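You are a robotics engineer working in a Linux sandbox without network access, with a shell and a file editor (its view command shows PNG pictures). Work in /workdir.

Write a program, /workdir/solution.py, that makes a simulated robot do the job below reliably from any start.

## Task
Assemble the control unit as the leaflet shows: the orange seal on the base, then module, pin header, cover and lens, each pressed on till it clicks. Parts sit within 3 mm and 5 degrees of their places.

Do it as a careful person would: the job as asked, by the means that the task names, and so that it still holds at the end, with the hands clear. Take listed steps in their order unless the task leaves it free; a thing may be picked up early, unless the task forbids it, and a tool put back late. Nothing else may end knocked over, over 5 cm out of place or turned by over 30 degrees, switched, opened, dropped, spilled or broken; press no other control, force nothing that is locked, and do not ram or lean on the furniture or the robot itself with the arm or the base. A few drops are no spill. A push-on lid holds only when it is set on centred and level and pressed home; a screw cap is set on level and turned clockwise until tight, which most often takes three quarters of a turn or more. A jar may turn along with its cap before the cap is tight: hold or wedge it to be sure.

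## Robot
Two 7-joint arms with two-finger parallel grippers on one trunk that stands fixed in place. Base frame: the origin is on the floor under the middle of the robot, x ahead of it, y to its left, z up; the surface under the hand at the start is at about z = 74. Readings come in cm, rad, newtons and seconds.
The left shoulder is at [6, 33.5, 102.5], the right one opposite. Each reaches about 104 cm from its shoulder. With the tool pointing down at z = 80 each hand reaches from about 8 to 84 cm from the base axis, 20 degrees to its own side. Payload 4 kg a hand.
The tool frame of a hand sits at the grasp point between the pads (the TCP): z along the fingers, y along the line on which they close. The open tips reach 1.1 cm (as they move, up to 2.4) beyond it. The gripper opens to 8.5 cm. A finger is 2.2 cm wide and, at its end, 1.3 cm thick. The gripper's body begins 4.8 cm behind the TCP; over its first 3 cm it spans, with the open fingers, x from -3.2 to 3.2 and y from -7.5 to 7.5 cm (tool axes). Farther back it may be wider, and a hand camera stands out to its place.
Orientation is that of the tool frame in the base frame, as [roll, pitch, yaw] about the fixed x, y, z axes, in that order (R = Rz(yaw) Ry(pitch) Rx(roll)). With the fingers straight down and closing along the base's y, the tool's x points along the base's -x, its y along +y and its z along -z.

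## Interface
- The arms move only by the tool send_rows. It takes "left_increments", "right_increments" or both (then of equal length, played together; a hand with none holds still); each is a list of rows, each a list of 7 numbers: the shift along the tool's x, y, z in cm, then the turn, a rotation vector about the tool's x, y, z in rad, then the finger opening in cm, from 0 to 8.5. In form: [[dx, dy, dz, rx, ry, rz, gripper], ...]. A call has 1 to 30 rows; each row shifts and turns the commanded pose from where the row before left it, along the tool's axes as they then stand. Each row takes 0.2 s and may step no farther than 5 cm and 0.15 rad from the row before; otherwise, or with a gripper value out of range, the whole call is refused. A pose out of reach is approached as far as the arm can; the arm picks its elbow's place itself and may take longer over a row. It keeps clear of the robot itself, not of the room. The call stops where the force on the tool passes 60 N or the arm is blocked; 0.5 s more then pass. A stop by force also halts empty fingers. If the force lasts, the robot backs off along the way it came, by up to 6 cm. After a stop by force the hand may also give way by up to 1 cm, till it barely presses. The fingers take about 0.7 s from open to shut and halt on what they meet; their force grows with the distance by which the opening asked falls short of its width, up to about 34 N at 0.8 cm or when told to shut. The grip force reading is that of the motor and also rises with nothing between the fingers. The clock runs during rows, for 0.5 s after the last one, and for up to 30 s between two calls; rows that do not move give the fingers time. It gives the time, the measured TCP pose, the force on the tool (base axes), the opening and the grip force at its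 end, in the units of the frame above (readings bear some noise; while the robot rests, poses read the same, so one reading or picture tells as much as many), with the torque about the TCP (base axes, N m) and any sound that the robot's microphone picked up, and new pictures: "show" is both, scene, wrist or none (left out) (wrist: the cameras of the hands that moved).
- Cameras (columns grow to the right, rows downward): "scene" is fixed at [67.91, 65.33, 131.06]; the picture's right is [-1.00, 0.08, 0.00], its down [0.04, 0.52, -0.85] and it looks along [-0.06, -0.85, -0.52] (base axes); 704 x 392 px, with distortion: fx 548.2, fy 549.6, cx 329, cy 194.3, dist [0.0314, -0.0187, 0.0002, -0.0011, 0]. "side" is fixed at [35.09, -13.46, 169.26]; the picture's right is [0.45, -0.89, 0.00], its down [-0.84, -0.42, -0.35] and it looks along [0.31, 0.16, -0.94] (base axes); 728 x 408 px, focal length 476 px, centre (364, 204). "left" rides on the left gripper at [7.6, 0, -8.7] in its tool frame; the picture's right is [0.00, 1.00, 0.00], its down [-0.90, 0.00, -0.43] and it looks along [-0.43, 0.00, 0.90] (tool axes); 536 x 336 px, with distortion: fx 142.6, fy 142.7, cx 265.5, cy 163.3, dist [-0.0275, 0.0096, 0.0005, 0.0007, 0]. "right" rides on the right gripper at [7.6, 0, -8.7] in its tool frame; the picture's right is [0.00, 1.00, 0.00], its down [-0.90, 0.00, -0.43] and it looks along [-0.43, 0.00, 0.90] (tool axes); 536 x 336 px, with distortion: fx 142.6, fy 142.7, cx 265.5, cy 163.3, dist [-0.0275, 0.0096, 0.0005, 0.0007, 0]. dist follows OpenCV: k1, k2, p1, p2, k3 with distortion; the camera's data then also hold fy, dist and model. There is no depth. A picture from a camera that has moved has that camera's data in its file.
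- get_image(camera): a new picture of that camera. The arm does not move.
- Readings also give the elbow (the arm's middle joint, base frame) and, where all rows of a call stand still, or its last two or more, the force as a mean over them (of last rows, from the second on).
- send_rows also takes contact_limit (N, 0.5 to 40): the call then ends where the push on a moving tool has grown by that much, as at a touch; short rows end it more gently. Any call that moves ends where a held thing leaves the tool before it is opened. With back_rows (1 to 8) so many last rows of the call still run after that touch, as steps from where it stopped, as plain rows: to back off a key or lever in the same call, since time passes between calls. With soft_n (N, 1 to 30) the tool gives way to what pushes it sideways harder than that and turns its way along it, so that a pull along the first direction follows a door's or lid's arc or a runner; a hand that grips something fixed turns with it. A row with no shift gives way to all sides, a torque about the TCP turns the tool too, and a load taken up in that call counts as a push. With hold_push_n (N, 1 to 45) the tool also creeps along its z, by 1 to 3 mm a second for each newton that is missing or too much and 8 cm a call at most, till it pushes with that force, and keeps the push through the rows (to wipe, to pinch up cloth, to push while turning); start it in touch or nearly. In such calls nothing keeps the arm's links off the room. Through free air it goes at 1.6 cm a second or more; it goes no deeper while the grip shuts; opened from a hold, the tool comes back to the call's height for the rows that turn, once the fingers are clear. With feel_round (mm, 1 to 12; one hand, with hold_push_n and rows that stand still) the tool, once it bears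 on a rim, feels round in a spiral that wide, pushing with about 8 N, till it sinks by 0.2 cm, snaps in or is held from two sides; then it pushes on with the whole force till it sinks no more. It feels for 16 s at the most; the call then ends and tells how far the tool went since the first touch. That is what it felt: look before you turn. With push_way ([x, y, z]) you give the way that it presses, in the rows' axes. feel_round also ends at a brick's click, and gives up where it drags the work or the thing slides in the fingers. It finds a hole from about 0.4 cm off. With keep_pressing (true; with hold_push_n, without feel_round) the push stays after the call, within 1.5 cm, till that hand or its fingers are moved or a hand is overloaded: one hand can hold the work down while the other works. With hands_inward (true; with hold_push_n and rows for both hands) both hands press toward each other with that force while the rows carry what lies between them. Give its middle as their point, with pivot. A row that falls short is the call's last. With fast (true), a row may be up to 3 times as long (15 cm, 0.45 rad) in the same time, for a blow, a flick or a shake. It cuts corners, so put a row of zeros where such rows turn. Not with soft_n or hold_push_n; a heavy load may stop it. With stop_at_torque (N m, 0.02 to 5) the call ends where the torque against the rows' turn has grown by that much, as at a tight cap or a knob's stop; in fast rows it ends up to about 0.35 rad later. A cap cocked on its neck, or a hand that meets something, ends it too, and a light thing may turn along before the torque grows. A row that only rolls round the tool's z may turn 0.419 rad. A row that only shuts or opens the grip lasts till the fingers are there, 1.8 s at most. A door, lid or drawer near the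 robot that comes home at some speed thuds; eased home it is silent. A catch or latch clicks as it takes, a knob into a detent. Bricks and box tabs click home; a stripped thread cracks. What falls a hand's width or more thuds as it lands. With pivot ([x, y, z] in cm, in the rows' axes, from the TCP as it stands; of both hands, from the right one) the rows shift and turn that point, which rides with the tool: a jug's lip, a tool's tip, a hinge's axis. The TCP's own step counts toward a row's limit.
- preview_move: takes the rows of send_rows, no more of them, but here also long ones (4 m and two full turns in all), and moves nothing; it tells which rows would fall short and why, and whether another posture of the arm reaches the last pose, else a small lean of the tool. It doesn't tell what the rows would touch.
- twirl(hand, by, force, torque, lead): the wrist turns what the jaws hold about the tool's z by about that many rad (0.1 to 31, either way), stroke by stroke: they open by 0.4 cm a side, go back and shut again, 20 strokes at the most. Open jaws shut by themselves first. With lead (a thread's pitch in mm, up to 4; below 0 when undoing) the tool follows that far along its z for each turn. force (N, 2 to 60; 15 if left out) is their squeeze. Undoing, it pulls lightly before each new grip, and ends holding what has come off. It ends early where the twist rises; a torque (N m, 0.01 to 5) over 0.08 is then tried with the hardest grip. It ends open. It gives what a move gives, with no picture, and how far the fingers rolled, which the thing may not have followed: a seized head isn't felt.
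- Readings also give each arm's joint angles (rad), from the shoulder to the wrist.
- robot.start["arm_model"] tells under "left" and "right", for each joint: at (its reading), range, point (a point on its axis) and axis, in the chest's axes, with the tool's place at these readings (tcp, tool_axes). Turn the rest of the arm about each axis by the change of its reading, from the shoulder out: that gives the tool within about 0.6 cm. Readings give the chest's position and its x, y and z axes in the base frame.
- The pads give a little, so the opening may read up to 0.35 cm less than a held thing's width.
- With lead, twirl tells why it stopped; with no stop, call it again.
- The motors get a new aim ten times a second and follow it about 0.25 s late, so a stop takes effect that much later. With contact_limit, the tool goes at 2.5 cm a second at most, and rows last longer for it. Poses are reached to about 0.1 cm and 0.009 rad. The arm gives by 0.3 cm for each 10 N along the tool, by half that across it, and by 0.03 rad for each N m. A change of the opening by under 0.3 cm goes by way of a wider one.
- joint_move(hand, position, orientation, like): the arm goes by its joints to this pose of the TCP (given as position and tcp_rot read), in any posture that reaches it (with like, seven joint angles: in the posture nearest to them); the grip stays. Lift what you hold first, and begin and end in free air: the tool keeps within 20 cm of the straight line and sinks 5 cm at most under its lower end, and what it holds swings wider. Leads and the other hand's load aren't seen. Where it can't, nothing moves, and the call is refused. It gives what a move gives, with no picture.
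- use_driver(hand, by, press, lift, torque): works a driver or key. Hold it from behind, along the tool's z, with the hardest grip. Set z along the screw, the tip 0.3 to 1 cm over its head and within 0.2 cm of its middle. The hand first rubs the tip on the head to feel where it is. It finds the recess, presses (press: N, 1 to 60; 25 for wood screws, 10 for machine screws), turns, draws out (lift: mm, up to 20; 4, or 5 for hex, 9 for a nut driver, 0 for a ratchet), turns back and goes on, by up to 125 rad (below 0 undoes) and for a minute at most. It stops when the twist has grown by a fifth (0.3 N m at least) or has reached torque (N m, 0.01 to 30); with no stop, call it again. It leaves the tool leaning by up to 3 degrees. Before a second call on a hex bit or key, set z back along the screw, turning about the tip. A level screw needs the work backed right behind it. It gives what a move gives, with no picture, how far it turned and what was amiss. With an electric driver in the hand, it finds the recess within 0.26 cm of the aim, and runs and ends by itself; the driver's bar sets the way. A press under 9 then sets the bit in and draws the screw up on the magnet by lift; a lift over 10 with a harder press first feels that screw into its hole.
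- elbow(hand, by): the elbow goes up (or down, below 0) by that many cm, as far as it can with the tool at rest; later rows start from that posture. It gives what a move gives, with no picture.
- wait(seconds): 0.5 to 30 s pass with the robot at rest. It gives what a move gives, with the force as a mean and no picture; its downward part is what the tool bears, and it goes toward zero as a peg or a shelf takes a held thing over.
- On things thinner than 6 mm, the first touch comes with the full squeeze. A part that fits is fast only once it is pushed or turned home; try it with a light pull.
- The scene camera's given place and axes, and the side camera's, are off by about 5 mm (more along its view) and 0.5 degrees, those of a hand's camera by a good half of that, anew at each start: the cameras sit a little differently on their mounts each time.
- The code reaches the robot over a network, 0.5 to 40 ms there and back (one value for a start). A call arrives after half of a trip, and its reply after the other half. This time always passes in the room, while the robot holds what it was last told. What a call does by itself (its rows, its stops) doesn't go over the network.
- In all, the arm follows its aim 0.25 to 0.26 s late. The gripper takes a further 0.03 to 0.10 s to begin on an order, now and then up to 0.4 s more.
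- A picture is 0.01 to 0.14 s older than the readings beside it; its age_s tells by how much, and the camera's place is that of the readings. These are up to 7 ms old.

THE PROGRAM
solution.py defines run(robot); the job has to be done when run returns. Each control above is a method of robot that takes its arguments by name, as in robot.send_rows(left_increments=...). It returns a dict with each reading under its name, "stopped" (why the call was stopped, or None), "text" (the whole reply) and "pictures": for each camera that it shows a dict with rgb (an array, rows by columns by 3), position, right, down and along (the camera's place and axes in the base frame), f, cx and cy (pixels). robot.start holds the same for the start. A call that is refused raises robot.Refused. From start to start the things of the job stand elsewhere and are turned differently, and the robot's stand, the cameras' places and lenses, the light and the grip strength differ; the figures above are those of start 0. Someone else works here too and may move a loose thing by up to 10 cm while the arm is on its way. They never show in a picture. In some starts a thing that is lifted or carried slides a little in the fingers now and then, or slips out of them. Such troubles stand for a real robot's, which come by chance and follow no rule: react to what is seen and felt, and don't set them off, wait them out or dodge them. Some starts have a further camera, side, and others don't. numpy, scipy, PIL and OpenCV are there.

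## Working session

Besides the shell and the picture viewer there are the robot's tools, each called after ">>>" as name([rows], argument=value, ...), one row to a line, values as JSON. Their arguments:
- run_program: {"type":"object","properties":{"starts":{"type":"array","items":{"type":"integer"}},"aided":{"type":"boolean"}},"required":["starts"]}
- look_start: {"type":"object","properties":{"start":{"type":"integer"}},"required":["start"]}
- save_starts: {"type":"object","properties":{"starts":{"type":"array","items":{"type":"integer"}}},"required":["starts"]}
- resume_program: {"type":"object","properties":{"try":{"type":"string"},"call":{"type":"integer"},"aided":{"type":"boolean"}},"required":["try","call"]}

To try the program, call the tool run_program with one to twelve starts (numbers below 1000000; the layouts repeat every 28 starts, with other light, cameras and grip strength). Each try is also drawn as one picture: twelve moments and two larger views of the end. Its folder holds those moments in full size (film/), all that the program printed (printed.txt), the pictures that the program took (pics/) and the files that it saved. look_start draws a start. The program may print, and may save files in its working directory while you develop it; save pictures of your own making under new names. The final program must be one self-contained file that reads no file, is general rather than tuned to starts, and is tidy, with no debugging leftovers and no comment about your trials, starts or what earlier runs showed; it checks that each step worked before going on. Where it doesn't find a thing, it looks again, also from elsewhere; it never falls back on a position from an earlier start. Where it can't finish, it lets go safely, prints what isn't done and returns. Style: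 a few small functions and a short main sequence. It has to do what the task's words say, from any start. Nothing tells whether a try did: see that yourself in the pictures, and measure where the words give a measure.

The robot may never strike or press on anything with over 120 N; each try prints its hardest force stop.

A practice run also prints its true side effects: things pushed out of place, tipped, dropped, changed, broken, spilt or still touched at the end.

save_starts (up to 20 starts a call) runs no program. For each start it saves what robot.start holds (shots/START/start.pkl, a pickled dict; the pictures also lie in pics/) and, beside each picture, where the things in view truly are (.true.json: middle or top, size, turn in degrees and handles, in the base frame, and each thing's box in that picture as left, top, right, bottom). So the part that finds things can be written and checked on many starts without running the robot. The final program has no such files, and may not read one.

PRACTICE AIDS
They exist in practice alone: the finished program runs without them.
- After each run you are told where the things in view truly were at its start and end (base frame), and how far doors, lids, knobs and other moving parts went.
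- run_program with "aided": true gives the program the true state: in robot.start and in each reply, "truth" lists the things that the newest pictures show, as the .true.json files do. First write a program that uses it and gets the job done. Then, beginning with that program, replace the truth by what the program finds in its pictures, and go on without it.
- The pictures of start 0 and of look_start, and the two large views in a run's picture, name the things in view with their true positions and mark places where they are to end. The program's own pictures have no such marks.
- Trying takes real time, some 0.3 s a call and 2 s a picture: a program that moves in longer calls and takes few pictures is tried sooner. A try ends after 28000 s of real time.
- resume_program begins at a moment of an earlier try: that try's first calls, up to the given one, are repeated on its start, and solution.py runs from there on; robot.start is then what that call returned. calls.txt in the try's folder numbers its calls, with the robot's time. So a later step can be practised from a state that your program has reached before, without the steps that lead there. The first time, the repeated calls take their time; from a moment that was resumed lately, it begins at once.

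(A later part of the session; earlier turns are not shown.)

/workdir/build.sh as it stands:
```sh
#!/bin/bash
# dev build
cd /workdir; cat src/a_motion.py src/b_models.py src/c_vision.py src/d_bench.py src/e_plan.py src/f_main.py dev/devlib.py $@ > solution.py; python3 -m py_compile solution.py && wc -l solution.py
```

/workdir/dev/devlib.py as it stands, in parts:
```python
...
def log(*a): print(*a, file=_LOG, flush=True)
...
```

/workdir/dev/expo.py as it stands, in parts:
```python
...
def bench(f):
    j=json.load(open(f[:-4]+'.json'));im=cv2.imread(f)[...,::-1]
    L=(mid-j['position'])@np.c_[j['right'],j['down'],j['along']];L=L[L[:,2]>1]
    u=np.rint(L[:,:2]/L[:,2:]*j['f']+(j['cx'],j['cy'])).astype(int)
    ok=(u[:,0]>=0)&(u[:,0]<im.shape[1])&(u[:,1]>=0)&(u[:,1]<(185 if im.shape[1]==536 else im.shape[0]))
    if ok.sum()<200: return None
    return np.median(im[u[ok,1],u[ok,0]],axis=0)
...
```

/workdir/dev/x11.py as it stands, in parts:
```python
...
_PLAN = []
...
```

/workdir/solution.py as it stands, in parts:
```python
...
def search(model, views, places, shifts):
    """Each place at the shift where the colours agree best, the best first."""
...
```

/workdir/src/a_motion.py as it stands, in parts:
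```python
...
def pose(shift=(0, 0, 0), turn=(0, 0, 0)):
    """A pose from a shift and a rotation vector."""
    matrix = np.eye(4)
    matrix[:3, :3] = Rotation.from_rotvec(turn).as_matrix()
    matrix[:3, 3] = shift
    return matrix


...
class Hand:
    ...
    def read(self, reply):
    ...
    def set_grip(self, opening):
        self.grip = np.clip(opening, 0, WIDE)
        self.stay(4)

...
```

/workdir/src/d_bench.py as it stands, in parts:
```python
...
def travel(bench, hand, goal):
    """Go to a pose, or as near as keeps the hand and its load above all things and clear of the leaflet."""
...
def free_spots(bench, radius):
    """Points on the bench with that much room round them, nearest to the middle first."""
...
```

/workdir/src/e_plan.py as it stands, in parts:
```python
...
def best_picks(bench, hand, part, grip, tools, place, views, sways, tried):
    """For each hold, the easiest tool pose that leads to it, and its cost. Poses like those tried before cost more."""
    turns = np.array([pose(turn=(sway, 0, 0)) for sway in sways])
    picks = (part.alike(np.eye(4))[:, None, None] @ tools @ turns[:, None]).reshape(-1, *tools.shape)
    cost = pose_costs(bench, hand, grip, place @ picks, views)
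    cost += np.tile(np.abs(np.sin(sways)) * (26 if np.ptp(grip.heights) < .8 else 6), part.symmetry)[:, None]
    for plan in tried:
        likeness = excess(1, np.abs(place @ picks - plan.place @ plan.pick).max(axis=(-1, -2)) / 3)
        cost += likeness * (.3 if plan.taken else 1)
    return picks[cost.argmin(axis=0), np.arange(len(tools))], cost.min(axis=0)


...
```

```bash
cd /workdir && cp old/tidy3.py solution.py; for s in 6007 1 2 3 4 5 6 8 9 10; do echo "== $s"; python3 - runs/049_start$s/log.txt <<'E'
import sys,re
out=''
for l in open(sys.argv[1]):
    l=re.sub(r'\s+',' ',l.strip()).replace('[ ','[').replace(' ]',']')
    if l.startswith('PLAN'):
        if out: print(out)
        m=re.search(r'cost (\S+) (\w)\w+ .*hold (\[.*?\]) lean (\S+).*direct (\w)',l); out=' '.join(m.groups())
    elif l.startswith('AT'):
        m=re.search(r'AT (\w)\w+ lens in tool (\[.*?\]) planned (\[.*?\]) tips z (\S+) lens z (\S+)',l)
        a,b=[[float(x) for x in g.strip('[]').split()] for g in m.groups()[1:3]]
        out+=' | %s err %s tips %s'%(m.group(1),' '.join('%5.2f'%(x-y) for x,y in zip(a,b)),m.group(4)); plan=b
    elif l.startswith('took'): out+=' | '+l[:9]
    elif l.startswith('HELD'):
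        m=re.search(r'(\[.*?\]) tilt (\S+) open (\S+)',l); a=[float(x) for x in m.group(1).strip('[]').split()]
        out+=' held %s t%s'%(' '.join('%5.2f'%(x-y) for x,y in zip(a,plan)),m.group(2))
    elif l.startswith(('SETBACK','no plan','Trace')): out+=' '+l
print(out)
E
done
```

```text
== 6007
1.44 l [-1.43 0. 2.74] 25/65 F | T err  0.08 -0.21  0.05 tips 74.11 | took 1.31 held -0.01 -0.06  0.09 t1
2.45 r [2.08 0. 2.26] 20/70 T SETBACK the lens is no longer where it was
2.45 r [2.08 0. 2.26] 17/70 T | T err -0.11 -0.11  0.03 tips 74.17 | took 1.21 held -0.10 -0.03  0.16 t90
1.88 r [1.88 0. 2.26] 16/70 T | T err -0.07 -0.09  0.06 tips 73.98 | took 1.26 held -0.13  0.00 -0.02 t90
1.75 r [-1.43 0. 2.74] 25/65 F | T err  0.04  0.05  0.00 tips 74.05 | took 1.32 held -0.02 -0.03 -0.12 t178
2.45 l [2.08 0. 2.26] 20/70 T | T err  0.08  0.00  0.06 tips 74.10 | took 1.28 held  0.01  0.04  0.01 t90 SETBACK the lens has slipped out of the fingers
1.87 r [-1.43 0. 2.74] 25/65 F | T err  0.08  0.11  0.02 tips 74.09 | took 1.28 held -0.03  0.04 -0.04 t179 no plan
== 1
2.24 r [-1.43 0. 2.74] 25/65 F | T err  0.05  0.05 -0.04 tips 74.01 | took 1.27 held -0.03 -0.04 -0.12 t0
2.45 l [2.08 0. 2.26] 20/70 T | T err  0.10  0.14 -0.06 tips 74.00 | took 1.28 held  0.03  0.07 -0.05 t90
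2.45 l [2.08 0. 2.26] 20/70 T | T err -0.11  0.12  0.01 tips 73.98 | took 1.27 held -0.17  0.01 -0.11 t90
2.13 l [1.88 0. 2.56] 17/70 T | T err  0.12 -0.04  0.05 tips 74.01 | took 1.29 held  0.07 -0.01  0.05 t89
2.06 l [1.88 0. 2.56] 17/70 T | T err  0.10 -0.06  0.11 tips 74.07 | took 1.29 held  0.11 -0.01  0.07 t90
2.45 l [2.08 0. 2.26] 17/70 T | T err  0.04  0.08  0.06 tips 74.17 | took 1.25 held -0.01 -0.02  0.02 t90
2.04 l [1.88 0. 2.26] 16/70 T | T err -0.04 -0.06  0.11 tips 74.00 | took 1.30 held  0.03 -0.01  0.03 t91
2.07 l [1.88 0. 2.56] 17/70 T | T err  0.10 -0.05  0.09 tips 74.05 | took 1.29 held  0.11  0.01  0.03 t90
2.45 l [2.08 0. 2.26] 20/70 T | T err -0.14  0.12  0.05 tips 74.03 | took 1.14 held -0.29 -0.02  0.20 t91
== 2
0.84 l [-1.43 0. 2.74] 25/65 F | T err  0.10  0.03  0.05 tips 74.11 | took 1.31 held  0.10 -0.01 -0.10 t4
2.45 l [2.08 0. 2.26] 20/70 T | T err -0.04 -0.03  0.08 tips 74.09 | took 1.29 held -0.16  0.06  0.01 t91
1.62 l [1.88 0. 2.26] 14/70 T | T err  0.01 -0.06  0.07 tips 74.06 | took 1.25 held -0.04  0.02  0.09 t90 SETBACK the lens has slipped out of the fingers
2.72 l [2.08 0. 2.26] 20/70 T | T err -0.15 -0.03  0.01 tips 74.09 | took 1.29 held -0.16  0.00 -0.02 t90
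2.45 l [2.08 0. 2.26] 20/70 T | T err  0.13  0.02  0.00 tips 74.06 | took 1.30 held  0.12  0.02  0.04 t90 SETBACK the lens has slipped out of the fingers
2.45 l [2.08 0. 2.26] 20/70 T | T err  0.12 -0.01 -0.12 tips 74.05 | took 1.27 held  0.03  0.00  0.02 t90
2.45 l [2.08 0. 2.26] 18/70 T | T err -0.04 -0.10  0.11 tips 74.05 | took 1.23 held -0.11  0.08  0.06 t90 SETBACK the lens has slipped out of the fingers
1.30 r [-1.43 0. 2.74] 25/65 F | T err  0.08  0.07  0.13 tips 74.08 | took 0.77 SETBACK the fingers missed the lens
2.45 l [2.08 0. 2.26] 20/70 T | T err  0.03 -0.02  0.09 tips 74.12 | took 1.30 held -0.07 -0.02  0.09 t90
== 3
1.47 r [-1.43 0. 2.74] 25/65 F | T err -0.01  0.05 -0.05 tips 73.98 | took 1.29 held  0.05  0.00 -0.08 t3
2.22 l [1.88 0. 2.56] 17/70 T | T err -0.14  0.01  0.03 tips 74.01 | took 1.32 held -0.05  0.01 -0.03 t91
2.45 l [2.08 0. 2.26] 20/70 T | T err -0.06  0.00  0.04 tips 74.04 | took 1.29 held -0.04  0.01  0.08 t91
2.56 r [2.08 0. 2.26] 20/70 T | T err -0.03 -0.01  0.05 tips 74.05 | took 1.28 held -0.04  0.04 -0.05 t90
2.78 r [2.08 0. 2.26] 20/70 T | T err  0.01  0.01  0.03 tips 74.06 | took 1.27 held -0.09 -0.03  0.01 t90
2.45 l [2.08 0. 2.26] 18/70 T | T err  0.11 -0.02  0.03 tips 74.14 | took 1.29 held  0.09  0.01 -0.09 t90
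2.45 l [2.08 0. 2.26] 17/70 T | T err -0.07  0.05  0.09 tips 74.17 | took 1.28 held -0.06 -0.04  0.05 t90
3.86 l [2.08 0. 2.26] 20/70 T | T err -0.02 -0.05  0.07 tips 73.93 | took 1.25 held -0.13  0.00  0.02 t91
2.45 l [2.08 0. 2.26] 18/70 T | T err -0.02  0.10  0.06 tips 74.15 | took 1.28 held -0.05  0.00  0.02 t90
== 4
1.88 l [-1.43 0. 2.74] 25/65 F | T err  0.01  0.11  0.02 tips 74.04 | took 1.34 held -0.09  0.00 -0.10 t4
2.45 r [2.08 0. 2.26] 18/70 T | T err -0.08  0.08 -0.02 tips 74.15 | took 1.25 held -0.01  0.02  0.11 t90
2.45 l [2.08 0. 2.26] 20/70 T | T err  0.08 -0.01  0.03 tips 74.01 | took 1.28 held  0.11 -0.01 -0.02 t90
0.67 r [-1.43 0. 2.74] 25/65 F | T err  0.04 -0.14  0.01 tips 74.05 | took 1.25 held  0.04  0.02 -0.07 t178
2.45 r [2.08 0. 2.26] 18/70 T | T err  0.05  0.02  0.04 tips 74.00 | took 1.28 held -0.06 -0.01  0.00 t90
1.82 r [1.88 0. 2.26] 17/70 T | T err -0.06  0.11  0.06 tips 73.97 | took 1.26 held -0.13 -0.02  0.07 t90
2.45 r [2.08 0. 2.26] 20/70 T | T err  0.07 -0.11  0.06 tips 74.09 | took 1.25 held -0.02  0.01  0.04 t91
1.62 l [1.88 0. 2.26] 16/70 T | T err  0.09 -0.09  0.06 tips 74.01 | took 1.27 held  0.15  0.02  0.03 t90
1.62 l [1.88 0. 2.26] 14/70 T | T err  0.01 -0.06  0.12 tips 74.10 | took 1.28 held -0.11 -0.05  0.06 t90
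== 5
0.77 l [-1.43 0. 2.74] 25/65 F | T err -0.11  0.10  0.14 tips 74.11 | took 1.29 held -0.17  0.07 -0.03 t0
2.45 r [2.08 0. 2.26] 19/70 T | T err -0.01 -0.05  0.09 tips 74.03 | took 1.25 held  0.06  0.02  0.12 t90
2.45 r [2.08 0. 2.26] 17/70 T | T err -0.06  0.07  0.19 tips 74.25 | took 1.21 held -0.02  0.05  0.11 t90
2.45 r [2.08 0. 2.26] 16/70 T | T err -0.03 -0.07  0.09 tips 74.17 | took 1.21 held  0.02  0.03  0.04 t90
1.62 r [1.88 0. 2.26] 16/70 T | T err -0.10  0.07  0.10 tips 74.00 | took 1.29 held -0.08 -0.01 -0.15 t90
2.45 r [2.08 0. 2.26] 17/70 T | T err -0.09 -0.03  0.06 tips 74.23 | took 1.24 held -0.14  0.03  0.05 t90
2.59 r [2.08 0. 2.26] 20/70 T | T err  0.00  0.11  0.15 tips 74.16 | took 1.21 held -0.11  0.00  0.15 t91 SETBACK the lens has slipped out of the fingers
2.45 r [2.08 0. 2.26] 18/70 T | T err -0.15  0.04  0.02 tips 74.11 | took 1.28 held -0.19  0.00 -0.04 t90 SETBACK the lens has slipped out of the fingers
1.04 l [-1.43 0. 2.74] 25/65 F | T err  0.02 -0.02  0.11 tips 74.13 | took 1.30 held -0.08  0.00  0.08 t179
== 6
1.26 r [-1.43 0. 2.74] 25/65 F | T err -0.02  0.04  0.04 tips 74.06 | took 1.33 held -0.09  0.03 -0.13 t4 SETBACK the lens has slipped out of the fingers
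0.89 l [-1.43 0. 2.74] 25/65 F | T err  0.01 -0.12  0.01 tips 74.04 | took 1.28 held -0.09  0.01 -0.08 t1
3.66 l [-2.08 0. 2.26] 20/70 T | T err -0.10 -0.17  0.09 tips 73.95 | took 1.26 held -0.12 -0.07  0.09 t90
2.45 l [2.08 0. 2.26] 18/70 T | T err -0.09  0.04  0.13 tips 74.18 | took 1.28 held -0.06  0.01  0.10 t90
1.62 l [1.88 0. 2.26] 15/70 T | T err  0.04 -0.08  0.07 tips 74.05 | took 1.26 held -0.02 -0.02  0.01 t90
2.30 l [1.88 0. 2.56] 17/70 T | T err -0.04  0.05  0.12 tips 74.03 | took 1.24 held -0.03  0.05  0.00 t90
2.45 l [2.08 0. 2.26] 17/70 T | T err -0.06  0.03  0.05 tips 74.14 | took 1.28 held -0.07  0.03  0.06 t90
2.30 l [1.88 0. 2.56] 17/70 T | T err  0.11 -0.10  0.10 tips 74.05 | took 1.29 held  0.12  0.01  0.09 t90 SETBACK the lens has slipped out of the fingers
2.45 r [2.08 0. 2.26] 20/70 T SETBACK the lens is no longer where it was
== 8
0.87 l [-1.43 0. 2.74] 25/65 F | T err  0.00  0.09 -0.07 tips 73.97 | took 1.28 held  0.01 -0.05 -0.12 t0
2.45 l [2.08 0. 2.26] 17/70 T | T err  0.02  0.06  0.10 tips 74.13 | took 1.22 held  0.01  0.02  0.08 t90
2.38 l [1.88 0. 2.56] 17/70 T | T err -0.07  0.09  0.09 tips 74.00 | took 1.27 held -0.12  0.00  0.14 t90
2.45 l [2.08 0. 2.26] 17/70 T | T err -0.04  0.10  0.05 tips 74.13 | took 1.22 held -0.11  0.05  0.14 t90
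2.45 l [2.08 0. 2.26] 19/70 T | T err -0.19 -0.04  0.03 tips 74.07 | took 1.29 held -0.18  0.03 -0.03 t90
2.16 l [1.88 0. 2.56] 17/70 T | T err -0.09  0.06  0.10 tips 73.99 | took 1.29 held -0.03  0.02  0.16 t89
2.45 l [2.08 0. 2.26] 17/70 T | T err -0.14 -0.09  0.10 tips 74.15 | took 1.29 held -0.09  0.02 -0.03 t90 SETBACK the lens has slipped out of the fingers
2.45 l [2.08 0. 2.26] 20/70 T | T err -0.03  0.09 -0.09 tips 74.03 | took 1.28 held -0.19  0.01 -0.09 t89
2.45 l [2.08 0. 2.26] 20/70 T | T err  0.02 -0.14  0.00 tips 74.03 | took 1.28 held  0.01  0.04 -0.07 t89
== 9
0.71 l [-1.43 0. 2.74] 25/65 F | T err  0.14 -0.03 -0.01 tips 74.07 | took 1.29 held  0.05  0.00 -0.14 t0 SETBACK the lens has slipped out of the fingers
1.22 l [-1.43 0. 2.74] 25/65 F | T err  0.07 -0.04  0.05 tips 74.10 | took 1.32 held  0.03 -0.04 -0.09 t4
2.64 l [1.88 0. 2.56] 16/70 T | T err  0.02 -0.02  0.08 tips 74.01 | took 1.29 held  0.18 -0.02  0.01 t91 SETBACK the lens has slipped out of the fingers
2.29 l [1.88 0. 2.26] 16/70 T | T err  0.07 -0.02 -0.03 tips 74.01 | took 1.28 held  0.11  0.00 -0.07 t90
3.30 l [2.08 0. 2.26] 20/70 T | T err  0.13  0.06  0.05 tips 74.11 | took 1.27 held  0.13 -0.01  0.06 t90
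1.62 r [1.88 0. 2.26] 15/70 T | T err  0.09 -0.07  0.06 tips 74.04 | took 1.30 held  0.04  0.00  0.01 t90 SETBACK the lens has slipped out of the fingers no plan
== 10
2.04 r [-1.43 0. 2.74] 25/65 F | T err  0.09  0.01  0.04 tips 74.10 | took 1.27 held  0.22  0.00 -0.05 t0
2.30 r [1.88 0. 2.56] 16/70 T | T err -0.02 -0.11  0.06 tips 73.97 | took 1.32 held -0.15  0.02 -0.15 t90
2.45 l [2.08 0. 2.26] 20/70 T | T err  4.00  4.07 -1.47 tips 74.11 | took 0.83 SETBACK the fingers missed the lens
2.45 l [2.08 0. 2.26] 20/70 T | T err -0.04 -0.13 -0.02 tips 74.09 | took 1.25 held  0.00  0.00  0.05 t90
2.45 l [2.08 0. 2.26] 19/70 T | T err -0.04  0.01 -0.08 tips 73.96 | took 1.28 held  0.11 -0.01 -0.04 t90
2.45 l [2.08 0. 2.26] 20/70 T | T err -0.04 -0.09  0.03 tips 74.04 | took 1.30 held -0.20  0.00  0.07 t89
2.45 l [2.08 0. 2.26] 17/70 T | T err -0.05 -0.10 -0.02 tips 74.18 | took 1.21 held -0.04 -0.06  0.03 t90
2.45 l [2.08 0. 2.26] 18/70 T | T err  0.03 -0.14 -0.05 tips 74.04 | took 1.30 held -0.05  0.00  0.01 t90
2.14 l [1.88 0. 2.56] 16/70 T | T err  0.01 -0.12  0.05 tips 73.97 | took 1.29 held -0.04  0.00  0.09 t91
```

```bash
cd /workdir && grep -n "moved\|SETBACK\|PLAN" runs/049_start4/log.txt | cut -c1-170; echo; for s in 6007 6; do grep -n -B6 "no longer" runs/049_start$s/log.txt | sed 's/  */ /g' | cut -c1-220; echo; done; grep -B8 "missed" runs/049_start10/log.txt runs/049_start2/log.txt -h | sed 's/  */ /g' | cut -c1-220
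```

```text
4:    moved driver module [72.2, 5.0, 75.3] -> [79.1, 1.1, 74.8] 6.0 8
8:PLAN lens cost 1.88 left width 1.3 hold [-1.43  0.    2.74] lean 25/65 roll 2.2/1.4 direct False  [137s real]
14:    moved pin header [58.2, -1.5, 75.8] -> [57.5, 0.5, 74.7] 106.0 90
15:    moved signal lens [57.9, -17.2, 76.5] -> [59.3, -7.1, 74.7] 37.0 90
17:PLAN lens cost 2.45 right width 1.3 hold [2.08 0.   2.26] lean 18/70 roll 1.5/1.1 direct True  [203s real]
24:    moved signal lens [59.3, -7.2, 76.1] -> [49.8, 1.6, 74.6] -28.0 90
26:PLAN lens cost 2.45 left width 1.3 hold [2.08 0.   2.26] lean 20/70 roll -1.5/-0.9 direct True  [253s real]
32:    moved signal lens [49.9, 1.8, 76.1] -> [52.6, -5.7, 74.8] 124.0 180
34:PLAN lens cost 0.67 right width 1.3 hold [-1.43  0.    2.74] lean 25/65 roll -1.5/1.7 direct False  [310s real]
41:    moved signal lens [52.5, -5.7, 76.4] -> [60.5, -9.5, 74.6] -2.0 90
43:PLAN lens cost 2.45 right width 1.3 hold [2.08 0.   2.26] lean 18/70 roll 1.0/1.1 direct True  [357s real]
50:    moved signal lens [60.4, -9.6, 76.2] -> [52.9, 1.0, 74.6] 31.0 90
52:PLAN lens cost 1.82 right width 1.3 hold [1.88 0.   2.26] lean 17/70 roll 1.3/1.1 direct True  [408s real]
59:    moved signal lens [52.8, 0.9, 76.1] -> [62.0, -5.7, 74.6] -150.0 90
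61:PLAN lens cost 2.45 right width 1.3 hold [2.08 0.   2.26] lean 20/70 roll -1.3/1.1 direct True  [468s real]
68:    moved signal lens [61.8, -5.7, 76.0] -> [52.5, -1.1, 74.6] -62.0 90
70:PLAN lens cost 1.62 left width 1.3 hold [1.88 0.   2.26] lean 16/70 roll -1.0/1.4 direct True  [515s real]
76:    moved signal lens [52.7, -1.1, 76.1] -> [62.4, -4.9, 74.6] 89.0 90
78:PLAN lens cost 1.62 left width 1.3 hold [1.88 0.   2.26] lean 14/70 roll 2.4/1.4 direct True  [582s real]

13- unwound [41.96 55.02 93. ] [-0.614, 0.393, -0.084, 1.768, 0.038, 0.981, 2.51]
14- moved signal lens [57.5, -15.0, 76.3] -> [63.9, -0.2, 74.7] -149.0 90
15-locate lens r #32 at [63.99 -0.12 74.63] yaw 94 tilt 88.5 share [0.97 0.95 0.94] | err [ 0.07 0.12 -0.07] yaw 3 true tilt 90
16-PLAN lens cost 2.45 right width 1.3 hold [2.08 0. 2.26] lean 20/70 roll 1.4/-1.3 direct True [223s real]
17- moved signal lens [63.9, -0.2, 74.7] -> [69.0, -4.8, 74.7] 33.0 90
18-hover lens r #33 at [64. -0.13 74.63] yaw 101 tilt 89.8 share [ 0.97 0.95 0.93 -1.73] | err [-5.03 4.72 -0.07] yaw 8 true tilt 90
19:SETBACK the lens is no longer where it was

75-SETBACK the lens has slipped out of the fingers
76- moved signal lens [66.5, 2.0, 76.1] -> [56.4, 2.0, 74.7] -159.0 90
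77-locate lens l #74 at [56.42 2.06 74.67] yaw 101 tilt 89.0 share [0.95 0.95 0.97] | err [ 0. 0.1 -0.03] yaw -10 true tilt 90
78-PLAN lens cost 2.45 right width 1.3 hold [2.08 0. 2.26] lean 20/70 roll 1.2/-1.6 direct True [520s real]
79- moved signal lens [56.4, 2.0, 74.7] -> [64.1, 3.4, 74.7] 8.0 90
80-hover lens r #78 at [56.43 2.04 74.68] yaw 119 tilt 90.0 share [ 0. -0. -0. -0.] | err [-7.69 -1.32 -0.02] yaw -9 true tilt 90
81:SETBACK the lens is no longer where it was

 pushed [ 0.02 0.03 -0.14] 0.4 0 stopped in row 3 (right hand): the force on the tool changed by as much as was asked; the commanded pose now lies on the row's line, as far along as the tool got
 moved signal lens [55.5, 4.6, 76.2] -> [46.2, -1.2, 74.7] 29.0 90
locate lens r #38 at [46.18 -1.08 74.57] yaw -65 tilt 88.5 share [0.95 0.93 0.97] | err [ 0.01 0.08 -0.12] yaw -4 true tilt 90
PLAN lens cost 2.45 left width 1.3 hold [2.08 0. 2.26] lean 20/70 roll 0.3/-0.5 direct True [274s real]
hover lens l #42 at [46.08 -1.13 74.57] yaw -69 tilt 89.6 share [0.96 0.95 0.94 0.91] | err [-0.09 0.03 -0.13] yaw -8 true tilt 90
 moved signal lens [46.2, -1.2, 74.7] -> [44.8, -6.9, 74.7] -147.0 90
 AT True lens in tool [3.38 4.07 0.97] planned [-0.62 -0. 2.44] tips z 74.11 lens z 74.7 [0.9 0.3 0.3]
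 took 0.83 [-0.04 -0.01 0.01] [ 0.2 -1.1 0.5] 0.0
SETBACK the fingers missed the lens
--
 > left 616s [60.43 -0.49 82.88] stopped in row 7 (left hand): the held thing left the tool
SETBACK the lens has slipped out of the fingers
 moved signal lens [62.9, 0.0, 76.2] -> [62.9, -0.1, 74.7] -35.0 90
locate lens r #77 at [62.91 -0.02 74.59] yaw 11 tilt 0.1 share [0.95 0.93 0.93] | err [ 0.01 0.08 -0.06] yaw -14 true tilt 90
PLAN lens cost 1.30 right width 1.3 hold [-1.43 0. 2.74] lean 25/65 roll -1.7/1.5 direct False [524s real]
hover lens r #78 at [62.94 -0.07 74.52] yaw 11 tilt 0.3 share [0.93 0.92 0.94 0.86] | err [ 0.04 0.03 -0.13] yaw -14 true tilt 90
 AT True lens in tool [-0.41 0.07 2.45] planned [-0.49 -0. 2.32] tips z 74.08 lens z 74.7 [ 0. -0.3 -0.5]
 took 0.77 [-0.08 -0.03 -0.23] [ 0.3 -0.4 2.9] 0.1
SETBACK the fingers missed the lens
```

View /workdir/runs/049_start4/film.png

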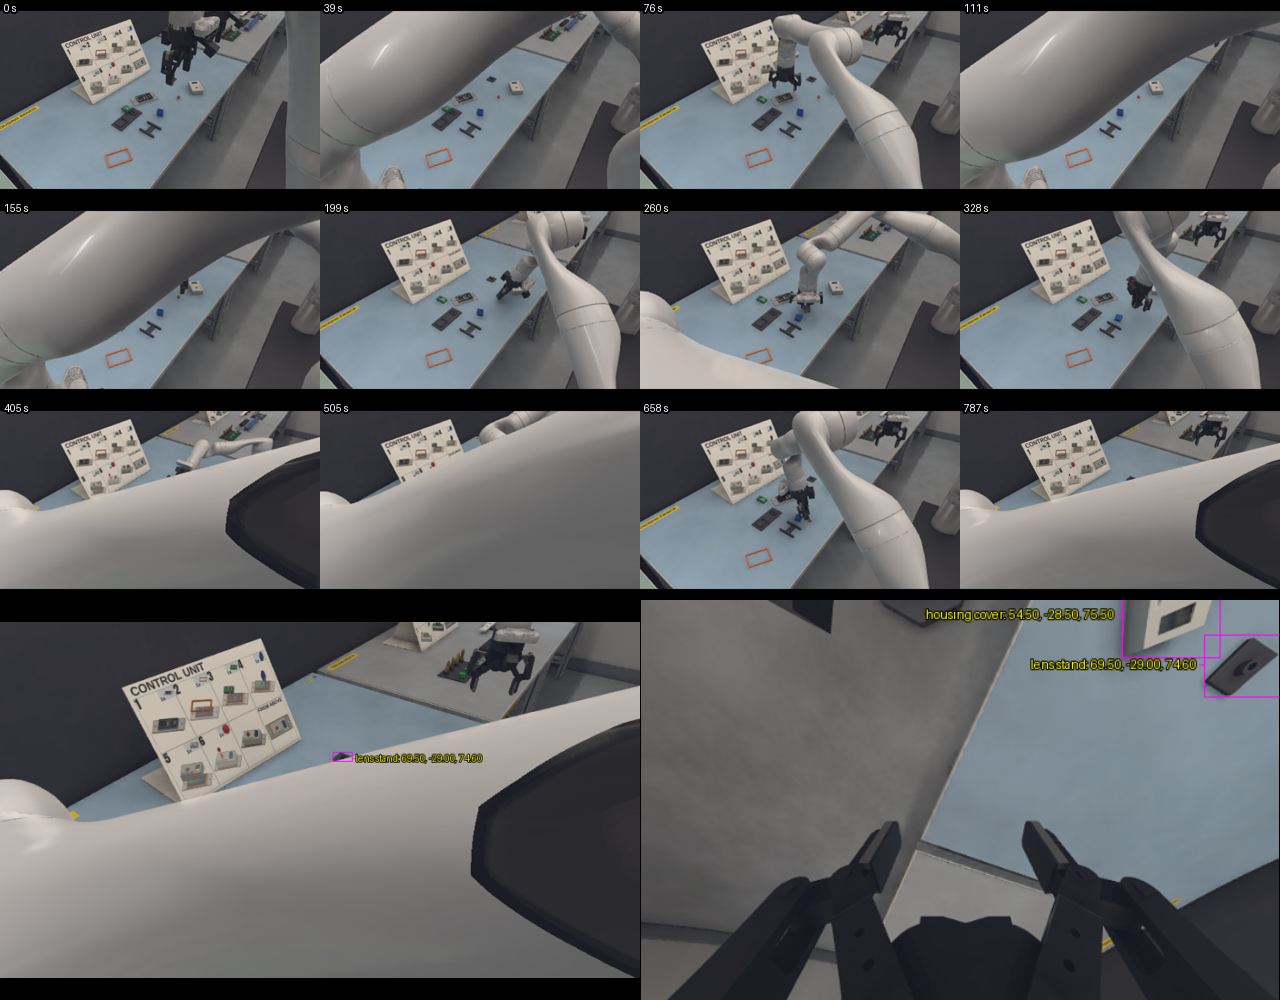

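```bash
cd /workdir && for s in 6007 1 2 3 4 5 6 8 9 10; do echo "$s $(grep felt runs/049_start$s/log.txt | sed 's/  */ /g' | cut -c1-60) :: $(grep -A4 'hold \[2.08' runs/049_start$s/log.txt | grep -o 'tips z [0-9.]*' | cut -c8- | tr '\n' ' ')"; done; grep -h felt runs/0[34]*/log.txt | sed 's/.*\] \(7[0-9.]*\) .*/\1/' | python3 -c "
import sys,numpy as np
a=np.array([float(x) for x in sys.stdin]); print(len(a),a.mean(),a.std(),np.percentile(a,[0,5,50,95,100]))"; grep -h -A2 "hover *lens" runs/049*/log.txt | grep -o "took.*" | sed 's/  */ /g' | head -40; cat tab.py
```

```text
6007 felt left [63.75 1. 74. ] 73.989 [-0.4 -0.2 0.7] [-0.02 -0.0 :: 74.17 74.10 
1 felt right [49. -4. 74.] 74.014 [-0.6 -1.2 0.9] [ 0.18 0.23  :: 74.00 73.98 74.17 74.03 
2 felt left [58. 0. 74.] 73.985 [-0.3 1.1 0.9] [-0.02 -0.15 0. :: 74.09 74.09 74.06 74.05 74.05 74.12 
3 felt left [58. 0. 74.] 73.993 [-0.8 1.4 -0.1] [0.14 0.16 0.  :: 74.04 74.05 74.06 74.14 74.17 73.93 74.15 
4 felt right [50.5 -0.5 74. ] 74.007 [-0.7 0. 0.6] [0.03 0.12  :: 74.15 74.01 74.00 74.09 
5 felt left [56.5 4.5 74. ] 74.032 [ 0.5 -1.6 0.7] [ 0.1 0.21  :: 74.03 74.25 74.17 74.23 74.16 74.11 
6 felt left [58.25 4. 74. ] 73.997 [-0.3 0. 0.7] [0.07 0.05 0. :: 74.18 74.14 
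8 felt left [58. 0. 74.] 73.987 [-0.8 0.8 0.6] [ 0.03 -0.11 -0 :: 74.13 74.13 74.07 74.15 74.03 74.03 
9 felt right [62.75 -0.75 74. ] 73.989 [-0.8 -0.8 0.1] [ 0.19  :: 74.11 
10 felt left [54.5 2.25 74. ] 73.987 [-1. 0.3 0.7] [ 0.08 0.05  :: 74.11 74.09 73.96 74.04 74.18 74.04 
50 73.99492000000001 0.022730455340798067 [73.851  73.985  73.997  74.0131 74.032 ]
took 1.27 [0.03 0.02 0.07] [-0.1 0.1 0.3] 16.6
took 1.28 [ 0.03 -0.01 0.07] [-0.6 -0.1 0.2] 14.5
took 1.27 [-0.06 -0.08 0.08] [-0.1 0.7 0.4] 14.8
took 1.29 [-0.01 0.05 0. ] [-0.2 0.2 0.2] 14.4
took 1.29 [-0.04 0.01 -0.04] [ 0.6 -0.1 1.5] 16.7
took 1.25 [-0.03 -0.02 0.04] [-0.2 -0.1 -0.3] 12.6
took 1.30 [ 0.04 -0.01 -0.02] [-0.1 -0.1 0.1] 16.5
took 1.29 [-0.04 -0.03 -0. ] [-0.7 -0.4 0.7] 17.2
took 1.14 [-0. -0.04 -0.09] [-0.2 -0.1 -0.3] 10.2
took 1.27 [-0.11 -0.05 0.02] [ 0.3 0.3 -0.1] 12.0
took 1.32 [-0.04 0.07 0.01] [-0.7 -1.2 2.3] 11.3
took 1.25 [ 0.03 0.06 -0.03] [ 0.1 -0.6 0.4] 11.5
took 1.28 [0.03 0.03 0. ] [-0.5 -0.3 -0.2] 8.8
took 1.30 [-0.03 0.06 -0.04] [0. 0.6 0.5] 9.1
took 1.21 [-0.03 0.02 -0.03] [-0.5 0.2 -0.4] 9.0
took 1.30 [ 0.01 -0. -0.01] [-0.4 -0.3 -0.2] 11.5
took 1.29 [-0. -0.06 -0.04] [ 0.7 -0.1 1.2] 11.5
took 1.31 [-0.04 -0.05 -0.01] [-0.4 -0.1 -0.1] 22.3
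took 1.29 [-0. 0.02 -0.03] [ 0.3 -0.3 -0.1] 22.0
took 1.25 [-0.11 0.04 -0.05] [-0.5 -0.1 2.6] 23.1
took 1.29 [-0.01 -0.03 0.05] [-0.1 0.2 0. ] 21.0
took 1.30 [-0.13 -0.03 -0.02] [-0.3 0.8 1.7] 23.6
took 1.27 [-0.01 0.04 -0.04] [0.2 0.1 0.5] 22.3
took 1.23 [ 0.02 -0. -0.04] [ 0.9 -0.2 0.3] 17.7
took 0.77 [-0.08 -0.03 -0.23] [ 0.3 -0.4 2.9] 0.1
took 1.30 [-0.03 -0.03 -0.06] [ 1.3 0.1 -0.1] 17.1
took 1.29 [-0.04 -0.08 0. ] [0.7 0.2 0.4] 12.9
took 1.32 [-0.02 0. 0. ] [-0.2 0.4 0.2] 11.7
took 1.29 [-0.02 -0.02 -0.03] [ 0. -0.9 -0.2] 13.1
took 1.28 [-0. 0.01 0.05] [ 0. -0.5 0. ] 12.5
took 1.27 [-0.01 -0.01 -0. ] [ 0.9 -0.4 -0.2] 13.2
took 1.29 [-0.04 -0.03 0.04] [ 0.3 -0.2 0. ] 13.0
took 1.28 [ 0.01 -0.02 0.03] [-0.3 0.8 -0.6] 12.4
took 1.25 [ 0.09 -0.01 -0.07] [0. 0.3 2.7] 9.1
took 1.28 [-0.07 0.01 -0. ] [ 0.2 -0.9 -0.9] 12.4
took 1.34 [ 0.01 -0.01 0.03] [-0.1 -1.1 -0.7] 13.8
took 1.25 [ 0.01 -0.02 -0.03] [ 0.2 1. -0.3] 9.6
took 1.28 [-0.07 0.03 0.04] [-0.6 0.1 -0.8] 13.0
took 1.25 [0.02 0.04 0.01] [ 0.3 -0.3 -0.1] 13.7
took 1.28 [0.01 0. 0.03] [ 0.6 0.6 -0.3] 11.9
import json,glob,pickle,sys,os
for s in sorted(int(x) for x in os.listdir('shots')):
    th={}
    for f in glob.glob(f'shots/{s}/pics/*.true.json'):
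        for t in json.load(open(f))['things']: th[t['name']]=t
    st=pickle.load(open(f'shots/{s}/start.pkl','rb'))
    print('==',s,list(st['pictures']),st['left_position'],st['right_position'],st['chest position'])
    for n,t in th.items(): print('  ',n.ljust(14),t['centre'],t['size'],t['yaw'],t['tilt'],t['foot_top_z'],{k:v for k,v in t.items() if k not in('name','centre','size','yaw','tilt','foot_top_z','box')})
```

```bash
cd /workdir && python3 - <<'E'
p='src/e_plan.py'; t=open(p).read()
a="cost += likeness * (.3 if plan.taken else 1)"
assert t.count(a)==1
t=t.replace(a,"cost += likeness * (.3 if plan.taken else max(bench.caution - 1, 1))")
open(p,'w').write(t)
E
cat > dev/x12.py <<'E'

# scenario: the lens is dropped once, and the steep direct grasp of it always falls short
import os
_START = int(os.getcwd().split('start')[-1]); _RNG = np.random.default_rng(_START); _DONE = set(); _PLAN = []
_insert, _take, _reach_down = insert, take, reach_down
def insert(bench, hand):
    if hand.task.part.name == 'lens' and not _DONE:
        _DONE.add(1); spots = free_spots(bench, 4)[:400]
        goal = hand.tool.copy(); goal[:3, 3] = spots[_RNG.integers(len(spots))]
        travel(bench, hand, goal); log('SCENARIO drop', hand.tool[:3, 3])
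        hand.set_grip(hand.opening + 1.5)
    _insert(bench, hand)
def take(bench, plan, views):
    _PLAN.append(plan); _take(bench, plan, views)
def reach_down(hand, grasp, opening):
    plan = _PLAN[-1]
    if plan.part.name == 'lens' and plan.direct and abs(plan.hold[2, 2]) < .4:
        grasp = grasp @ pose((0, 0, -.7)); log('SCENARIO short')
    return _reach_down(hand, grasp, opening)
E
./build.sh dev/x12.py
```

```text
1412 solution.py
```

>>> run_program(starts=[6007,1,2,3,4,5,6,8], aided=true)

```text
start 6007: the program ran to its end; ended at 842 s after 546 calls; force stops 0; side effects: none; picture: runs/050_start6007/film.png
truly, at the start (base frame, cm): housing base middle [57.3, -5.2, 74.7], turned 135.0 degrees; frame seal middle [48.6, 18.2, 74.2], turned -151.0 degrees; driver module middle [69.7, 19.8, 75.3], turned -13.0 degrees; pin header middle [60.2, 30.6, 75.8], turned -127.0 degrees; housing cover middle [60.5, 10.9, 75.5], turned -123.0 degrees; signal lens middle [57.3, -15.2, 74.8], turned 164.0 degrees; seal rest middle [56.5, 23.0, 74.5], turned -90.0 degrees; lens stand middle [69.5, -14.0, 74.6], turned -90.0 degrees; header stand middle [72.7, 19.3, 74.6], turned -95.0 degrees
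truly, at the end (base frame, cm): housing base middle [57.3, -4.9, 74.7], turned 135.0 degrees; frame seal middle [57.3, -5.0, 74.7], turned 135.0 degrees; driver module middle [58.2, -5.8, 76.0], turned 135.0 degrees; pin header middle [55.4, -3.0, 76.8], turned 135.0 degrees; housing cover middle [57.3, -4.9, 76.4], turned 135.0 degrees; signal lens middle [58.4, -6.0, 78.2], turned 17.0 degrees; seal rest middle [56.5, 23.0, 74.5], turned -90.0 degrees; brass stem middle [68.5, -85.5, 77.3], turned -90.0 degrees
Trying again: the seal has slipped out of the fingers.
Trying again: the lens has slipped out of the fingers.
Trying again: the lens has slipped out of the fingers.
Trying again: the fingers missed the lens.
Trying again: the fingers missed the lens.
Trying again: the fingers missed the lens.
The control unit is assembled.

start 1: the program ran to its end; ended at 841 s after 554 calls; force stops 0; side effects: none; picture: runs/050_start1/film.png
truly, at the start (base frame, cm): housing base middle [56.8, -9.0, 74.7], turned -112.0 degrees; frame seal middle [59.3, 22.5, 74.9], turned -87.0 degrees; driver module middle [63.3, 4.7, 74.8], turned -54.0 degrees; pin header middle [73.2, 2.5, 75.8], turned -35.0 degrees; housing cover middle [48.2, 7.1, 75.5], turned -139.0 degrees; signal lens middle [68.4, -5.3, 74.8], turned 40.0 degrees; seal rest middle [55.7, 24.7, 74.5], turned -96.0 degrees; header stand middle [68.5, 24.0, 74.6], turned -90.0 degrees; lens stand middle [69.5, -14.0, 74.6], turned -90.0 degrees
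truly, at the end (base frame, cm): housing base middle [56.7, -8.8, 74.7], turned -114.0 degrees; frame seal middle [56.6, -8.8, 74.7], turned -113.0 degrees; driver module middle [57.1, -7.7, 76.0], turned -113.0 degrees; pin header middle [55.6, -11.2, 76.8], turned -114.0 degrees; housing cover middle [56.7, -8.8, 76.4], turned -113.0 degrees; signal lens middle [57.2, -7.4, 78.2], turned -119.0 degrees; seal rest middle [55.7, 24.7, 74.5], turned -96.0 degrees; brass stem middle [68.5, -85.5, 77.3], turned -90.0 degrees
Trying again: the lens has slipped out of the fingers.
Trying again: the fingers missed the lens.
Trying again: the fingers missed the lens.
The control unit is assembled.

start 2: the program ran to its end; ended at 2842 s after 1806 calls; force stops 0; side effects: none; picture: runs/050_start2/film.png
truly, at the start (base frame, cm): housing base middle [48.8, 6.2, 74.7], turned 42.0 degrees; frame seal middle [67.8, 26.2, 74.5], turned 86.0 degrees; driver module middle [65.3, 16.2, 75.0], turned -89.0 degrees; pin header middle [53.9, -9.1, 75.8], turned -119.0 degrees; housing cover middle [67.6, -30.9, 75.5], turned 52.0 degrees; signal lens middle [66.3, -12.0, 74.8], turned -106.0 degrees; seal rest middle [51.5, 18.0, 74.5], turned -90.0 degrees; header stand middle [62.1, 24.3, 74.6], turned -81.0 degrees; lens stand middle [64.5, -19.0, 74.6], turned -90.0 degrees
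truly, at the end (base frame, cm): housing base middle [49.0, 6.4, 74.7], turned 42.0 degrees; frame seal middle [49.0, 6.4, 74.7], turned 42.0 degrees; driver module middle [48.1, 5.6, 76.0], turned 41.0 degrees; pin header middle [51.0, 8.2, 76.8], turned 42.0 degrees; housing cover middle [49.0, 6.4, 76.4], turned 42.0 degrees; signal lens middle [61.9, -2.0, 74.7], turned 130.0 degrees; header stand middle [62.1, 24.3, 74.6], turned -81.0 degrees; seal rest middle [51.5, 18.0, 74.5], turned -90.0 degrees; brass stem middle [63.5, -90.5, 77.3], turned -90.0 degrees
Trying again: the seal has slipped out of the fingers.
Trying again: the module has slipped out of the fingers.
Trying again: the fingers missed the module.
Trying again: the cover has slipped out of the fingers.
Trying again: the lens has slipped out of the fingers.
Trying again: the fingers missed the lens.
Trying again: the fingers missed the lens.
Trying again: the fingers missed the lens.
Trying again: the fingers missed the lens.
Trying again: the fingers missed the lens.
Trying again: the fingers missed the lens.
Trying again: the fingers missed the lens.
Trying again: the fingers missed the lens.
Trying again: the fingers missed the lens.
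Trying again: the fingers missed the lens.
Trying again: the fingers missed the lens.
Trying again: the fingers missed the lens.
Trying again: the fingers missed the lens.
Trying again: the fingers missed the lens.
Trying again: the fingers missed the lens.
Trying again: the lens has slipped out of the fingers.
Trying again: the fingers missed the lens.
Not fitted: lens.

start 3: the program ran to its end; ended at 844 s after 533 calls; force stops 0; side effects: none; picture: runs/050_start3/film.png
truly, at the start (base frame, cm): housing base middle [45.8, -23.9, 74.7], turned 1.0 degrees; frame seal middle [49.8, 25.7, 74.2], turned 60.0 degrees; driver module middle [49.0, 2.2, 74.8], turned -27.0 degrees; pin header middle [50.4, -4.5, 75.8], turned -6.0 degrees; housing cover middle [57.8, -11.3, 75.5], turned 158.0 degrees; signal lens middle [69.7, -25.7, 74.8], turned 97.0 degrees; seal rest middle [51.5, 13.0, 74.5], turned -90.0 degrees; header stand middle [63.5, 14.0, 74.6], turned -90.0 degrees; lens stand middle [64.5, -24.0, 74.6], turned -90.0 degrees; control unit leaflet middle [89.2, 0.0, 87.3], turned -88.0 degrees
truly, at the end (base frame, cm): housing base middle [45.6, -23.9, 74.7], turned 2.0 degrees; frame seal middle [45.6, -23.9, 74.7], turned 2.0 degrees; driver module middle [44.4, -23.9, 76.0], turned 2.0 degrees; pin header middle [48.3, -23.8, 76.8], turned 1.0 degrees; housing cover middle [45.6, -23.9, 76.4], turned 2.0 degrees; signal lens middle [44.1, -23.9, 78.2], turned 14.0 degrees; lens stand middle [64.5, -24.0, 74.6], turned -90.0 degrees
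Trying again: the lens has slipped out of the fingers.
Trying again: the fingers missed the lens.
Trying again: the fingers missed the lens.
The control unit is assembled.

start 4: the program ran to its end; ended at 1229 s after 775 calls; force stops 0; side effects: none; picture: runs/050_start4/film.png
truly, at the start (base frame, cm): housing base middle [71.0, -6.4, 74.7], turned -118.0 degrees; frame seal middle [57.7, 26.0, 74.2], turned -121.0 degrees; driver module middle [72.2, 5.0, 75.3], turned -10.0 degrees; pin header middle [58.2, -1.5, 75.8], turned 111.0 degrees; housing cover middle [54.5, -28.5, 75.5], turned -47.0 degrees; signal lens middle [57.8, -17.1, 74.8], turned -1.0 degrees; seal rest middle [56.5, 8.0, 74.5], turned -90.0 degrees; lens stand middle [69.5, -29.0, 74.6], turned -90.0 degrees; header stand middle [68.5, 9.0, 74.6], turned -90.0 degrees
truly, at the end (base frame, cm): housing base middle [66.1, -10.8, 74.7], turned -121.0 degrees; frame seal middle [66.1, -10.7, 74.7], turned -120.0 degrees; driver module middle [66.7, -9.7, 76.0], turned -120.0 degrees; pin header middle [64.7, -13.1, 76.8], turned 60.0 degrees; housing cover middle [66.1, -10.8, 76.4], turned -120.0 degrees; signal lens middle [66.8, -9.5, 78.2], turned -24.0 degrees; lens stand middle [69.5, -29.0, 74.6], turned -90.0 degrees
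Trying again: the lens has slipped out of the fingers.
Trying again: the fingers missed the lens.
Trying again: the fingers missed the lens.
Trying again: the fingers missed the lens.
The control unit is assembled.

start 5: the program ran to its end; ended at 1219 s after 772 calls; force stops 0; side effects: none; picture: runs/050_start5/film.png
truly, at the start (base frame, cm): housing base middle [49.5, -6.7, 74.7], turned -93.0 degrees; frame seal middle [65.2, 20.4, 74.9], turned 131.0 degrees; driver module middle [64.3, -0.2, 74.8], turned 85.0 degrees; pin header middle [73.3, -5.3, 75.8], turned 83.0 degrees; housing cover middle [55.4, -29.9, 75.5], turned -94.0 degrees; signal lens middle [59.7, -1.7, 74.8], turned 159.0 degrees; seal rest middle [56.5, 18.0, 74.5], turned -90.0 degrees; lens stand middle [69.5, -19.0, 74.6], turned -90.0 degrees; header stand middle [71.0, 16.5, 74.6], turned -81.0 degrees
truly, at the end (base frame, cm): housing base middle [49.4, -6.7, 74.7], turned -93.0 degrees; frame seal middle [49.4, -6.7, 74.7], turned 87.0 degrees; driver module middle [49.4, -5.5, 76.0], turned -93.0 degrees; pin header middle [49.3, -9.4, 76.8], turned -92.0 degrees; housing cover middle [49.4, -6.7, 76.4], turned -93.0 degrees; signal lens middle [49.5, -5.2, 78.2], turned 127.0 degrees; seal rest middle [56.5, 18.0, 74.5], turned -90.0 degrees
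Trying again: the lens has slipped out of the fingers.
Trying again: the fingers missed the lens.
Trying again: the fingers missed the lens.
Trying again: the fingers missed the lens.
Trying again: the fingers missed the lens.
Trying again: the fingers missed the lens.
The control unit is assembled.

start 6: the program ran to its end; ended at 1204 s after 719 calls; force stops 0; side effects: none; picture: runs/050_start6/film.png
truly, at the start (base frame, cm): housing base middle [57.9, -5.2, 74.7], turned 177.0 degrees; frame seal middle [58.7, 23.6, 74.2], turned 163.0 degrees; driver module middle [49.3, 11.3, 74.8], turned 91.0 degrees; pin header middle [67.7, -13.2, 75.8], turned -87.0 degrees; housing cover middle [75.3, -4.2, 75.5], turned -133.0 degrees; signal lens middle [54.0, -16.3, 74.8], turned -62.0 degrees; seal rest middle [56.5, 13.0, 74.5], turned -90.0 degrees; header stand middle [68.5, 14.0, 74.6], turned -90.0 degrees; lens stand middle [69.5, -24.0, 74.6], turned -90.0 degrees
truly, at the end (base frame, cm): housing base middle [57.9, -4.8, 74.7], turned 176.0 degrees; frame seal middle [57.9, -4.8, 74.7], turned -4.0 degrees; driver module middle [59.1, -4.9, 76.0], turned 176.0 degrees; pin header middle [55.2, -4.6, 76.8], turned -4.0 degrees; housing cover middle [57.9, -4.8, 76.4], turned 177.0 degrees; signal lens middle [59.4, -4.9, 78.2], turned 168.0 degrees
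Trying again: the module has slipped out of the fingers.
Trying again: the lens has slipped out of the fingers.
Trying again: the fingers missed the lens.
Trying again: the fingers missed the lens.
Trying again: the fingers missed the lens.
The control unit is assembled.

start 8: the program ran to its end; ended at 590 s after 303 calls; force stops 0; side effects: cu seal on the floor; picture: runs/050_start8/film.png
truly, at the start (base frame, cm): housing base middle [58.6, -24.5, 74.7], turned 10.0 degrees; frame seal middle [60.3, 13.6, 75.1], turned -36.0 degrees; driver module middle [61.3, 28.8, 74.8], turned -139.0 degrees; pin header middle [60.9, -7.8, 75.8], turned -112.0 degrees; housing cover middle [67.5, -5.4, 75.5], turned -99.0 degrees; signal lens middle [74.2, -3.9, 74.8], turned 152.0 degrees; seal rest middle [56.6, 14.5, 74.5], turned -92.0 degrees; header stand middle [73.5, 14.0, 74.6], turned -90.0 degrees; lens stand middle [74.5, -24.0, 74.6], turned -90.0 degrees
truly, at the end (base frame, cm): housing base middle [66.4, 1.9, 74.7], turned -10.0 degrees; frame seal middle [-92.9, 136.4, 0.2], turned -124.0 degrees; driver module middle [61.3, 28.8, 74.8], turned -139.0 degrees; pin header middle [60.9, -7.8, 75.8], turned -112.0 degrees; housing cover middle [67.4, -5.6, 75.5], turned -100.0 degrees; signal lens middle [74.2, -3.9, 74.8], turned 152.0 degrees
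Trying again: the seal has slipped out of the fingers.
Stopping: the seal is not to be seen.
Not fitted: seal, module, header, cover, lens.
```

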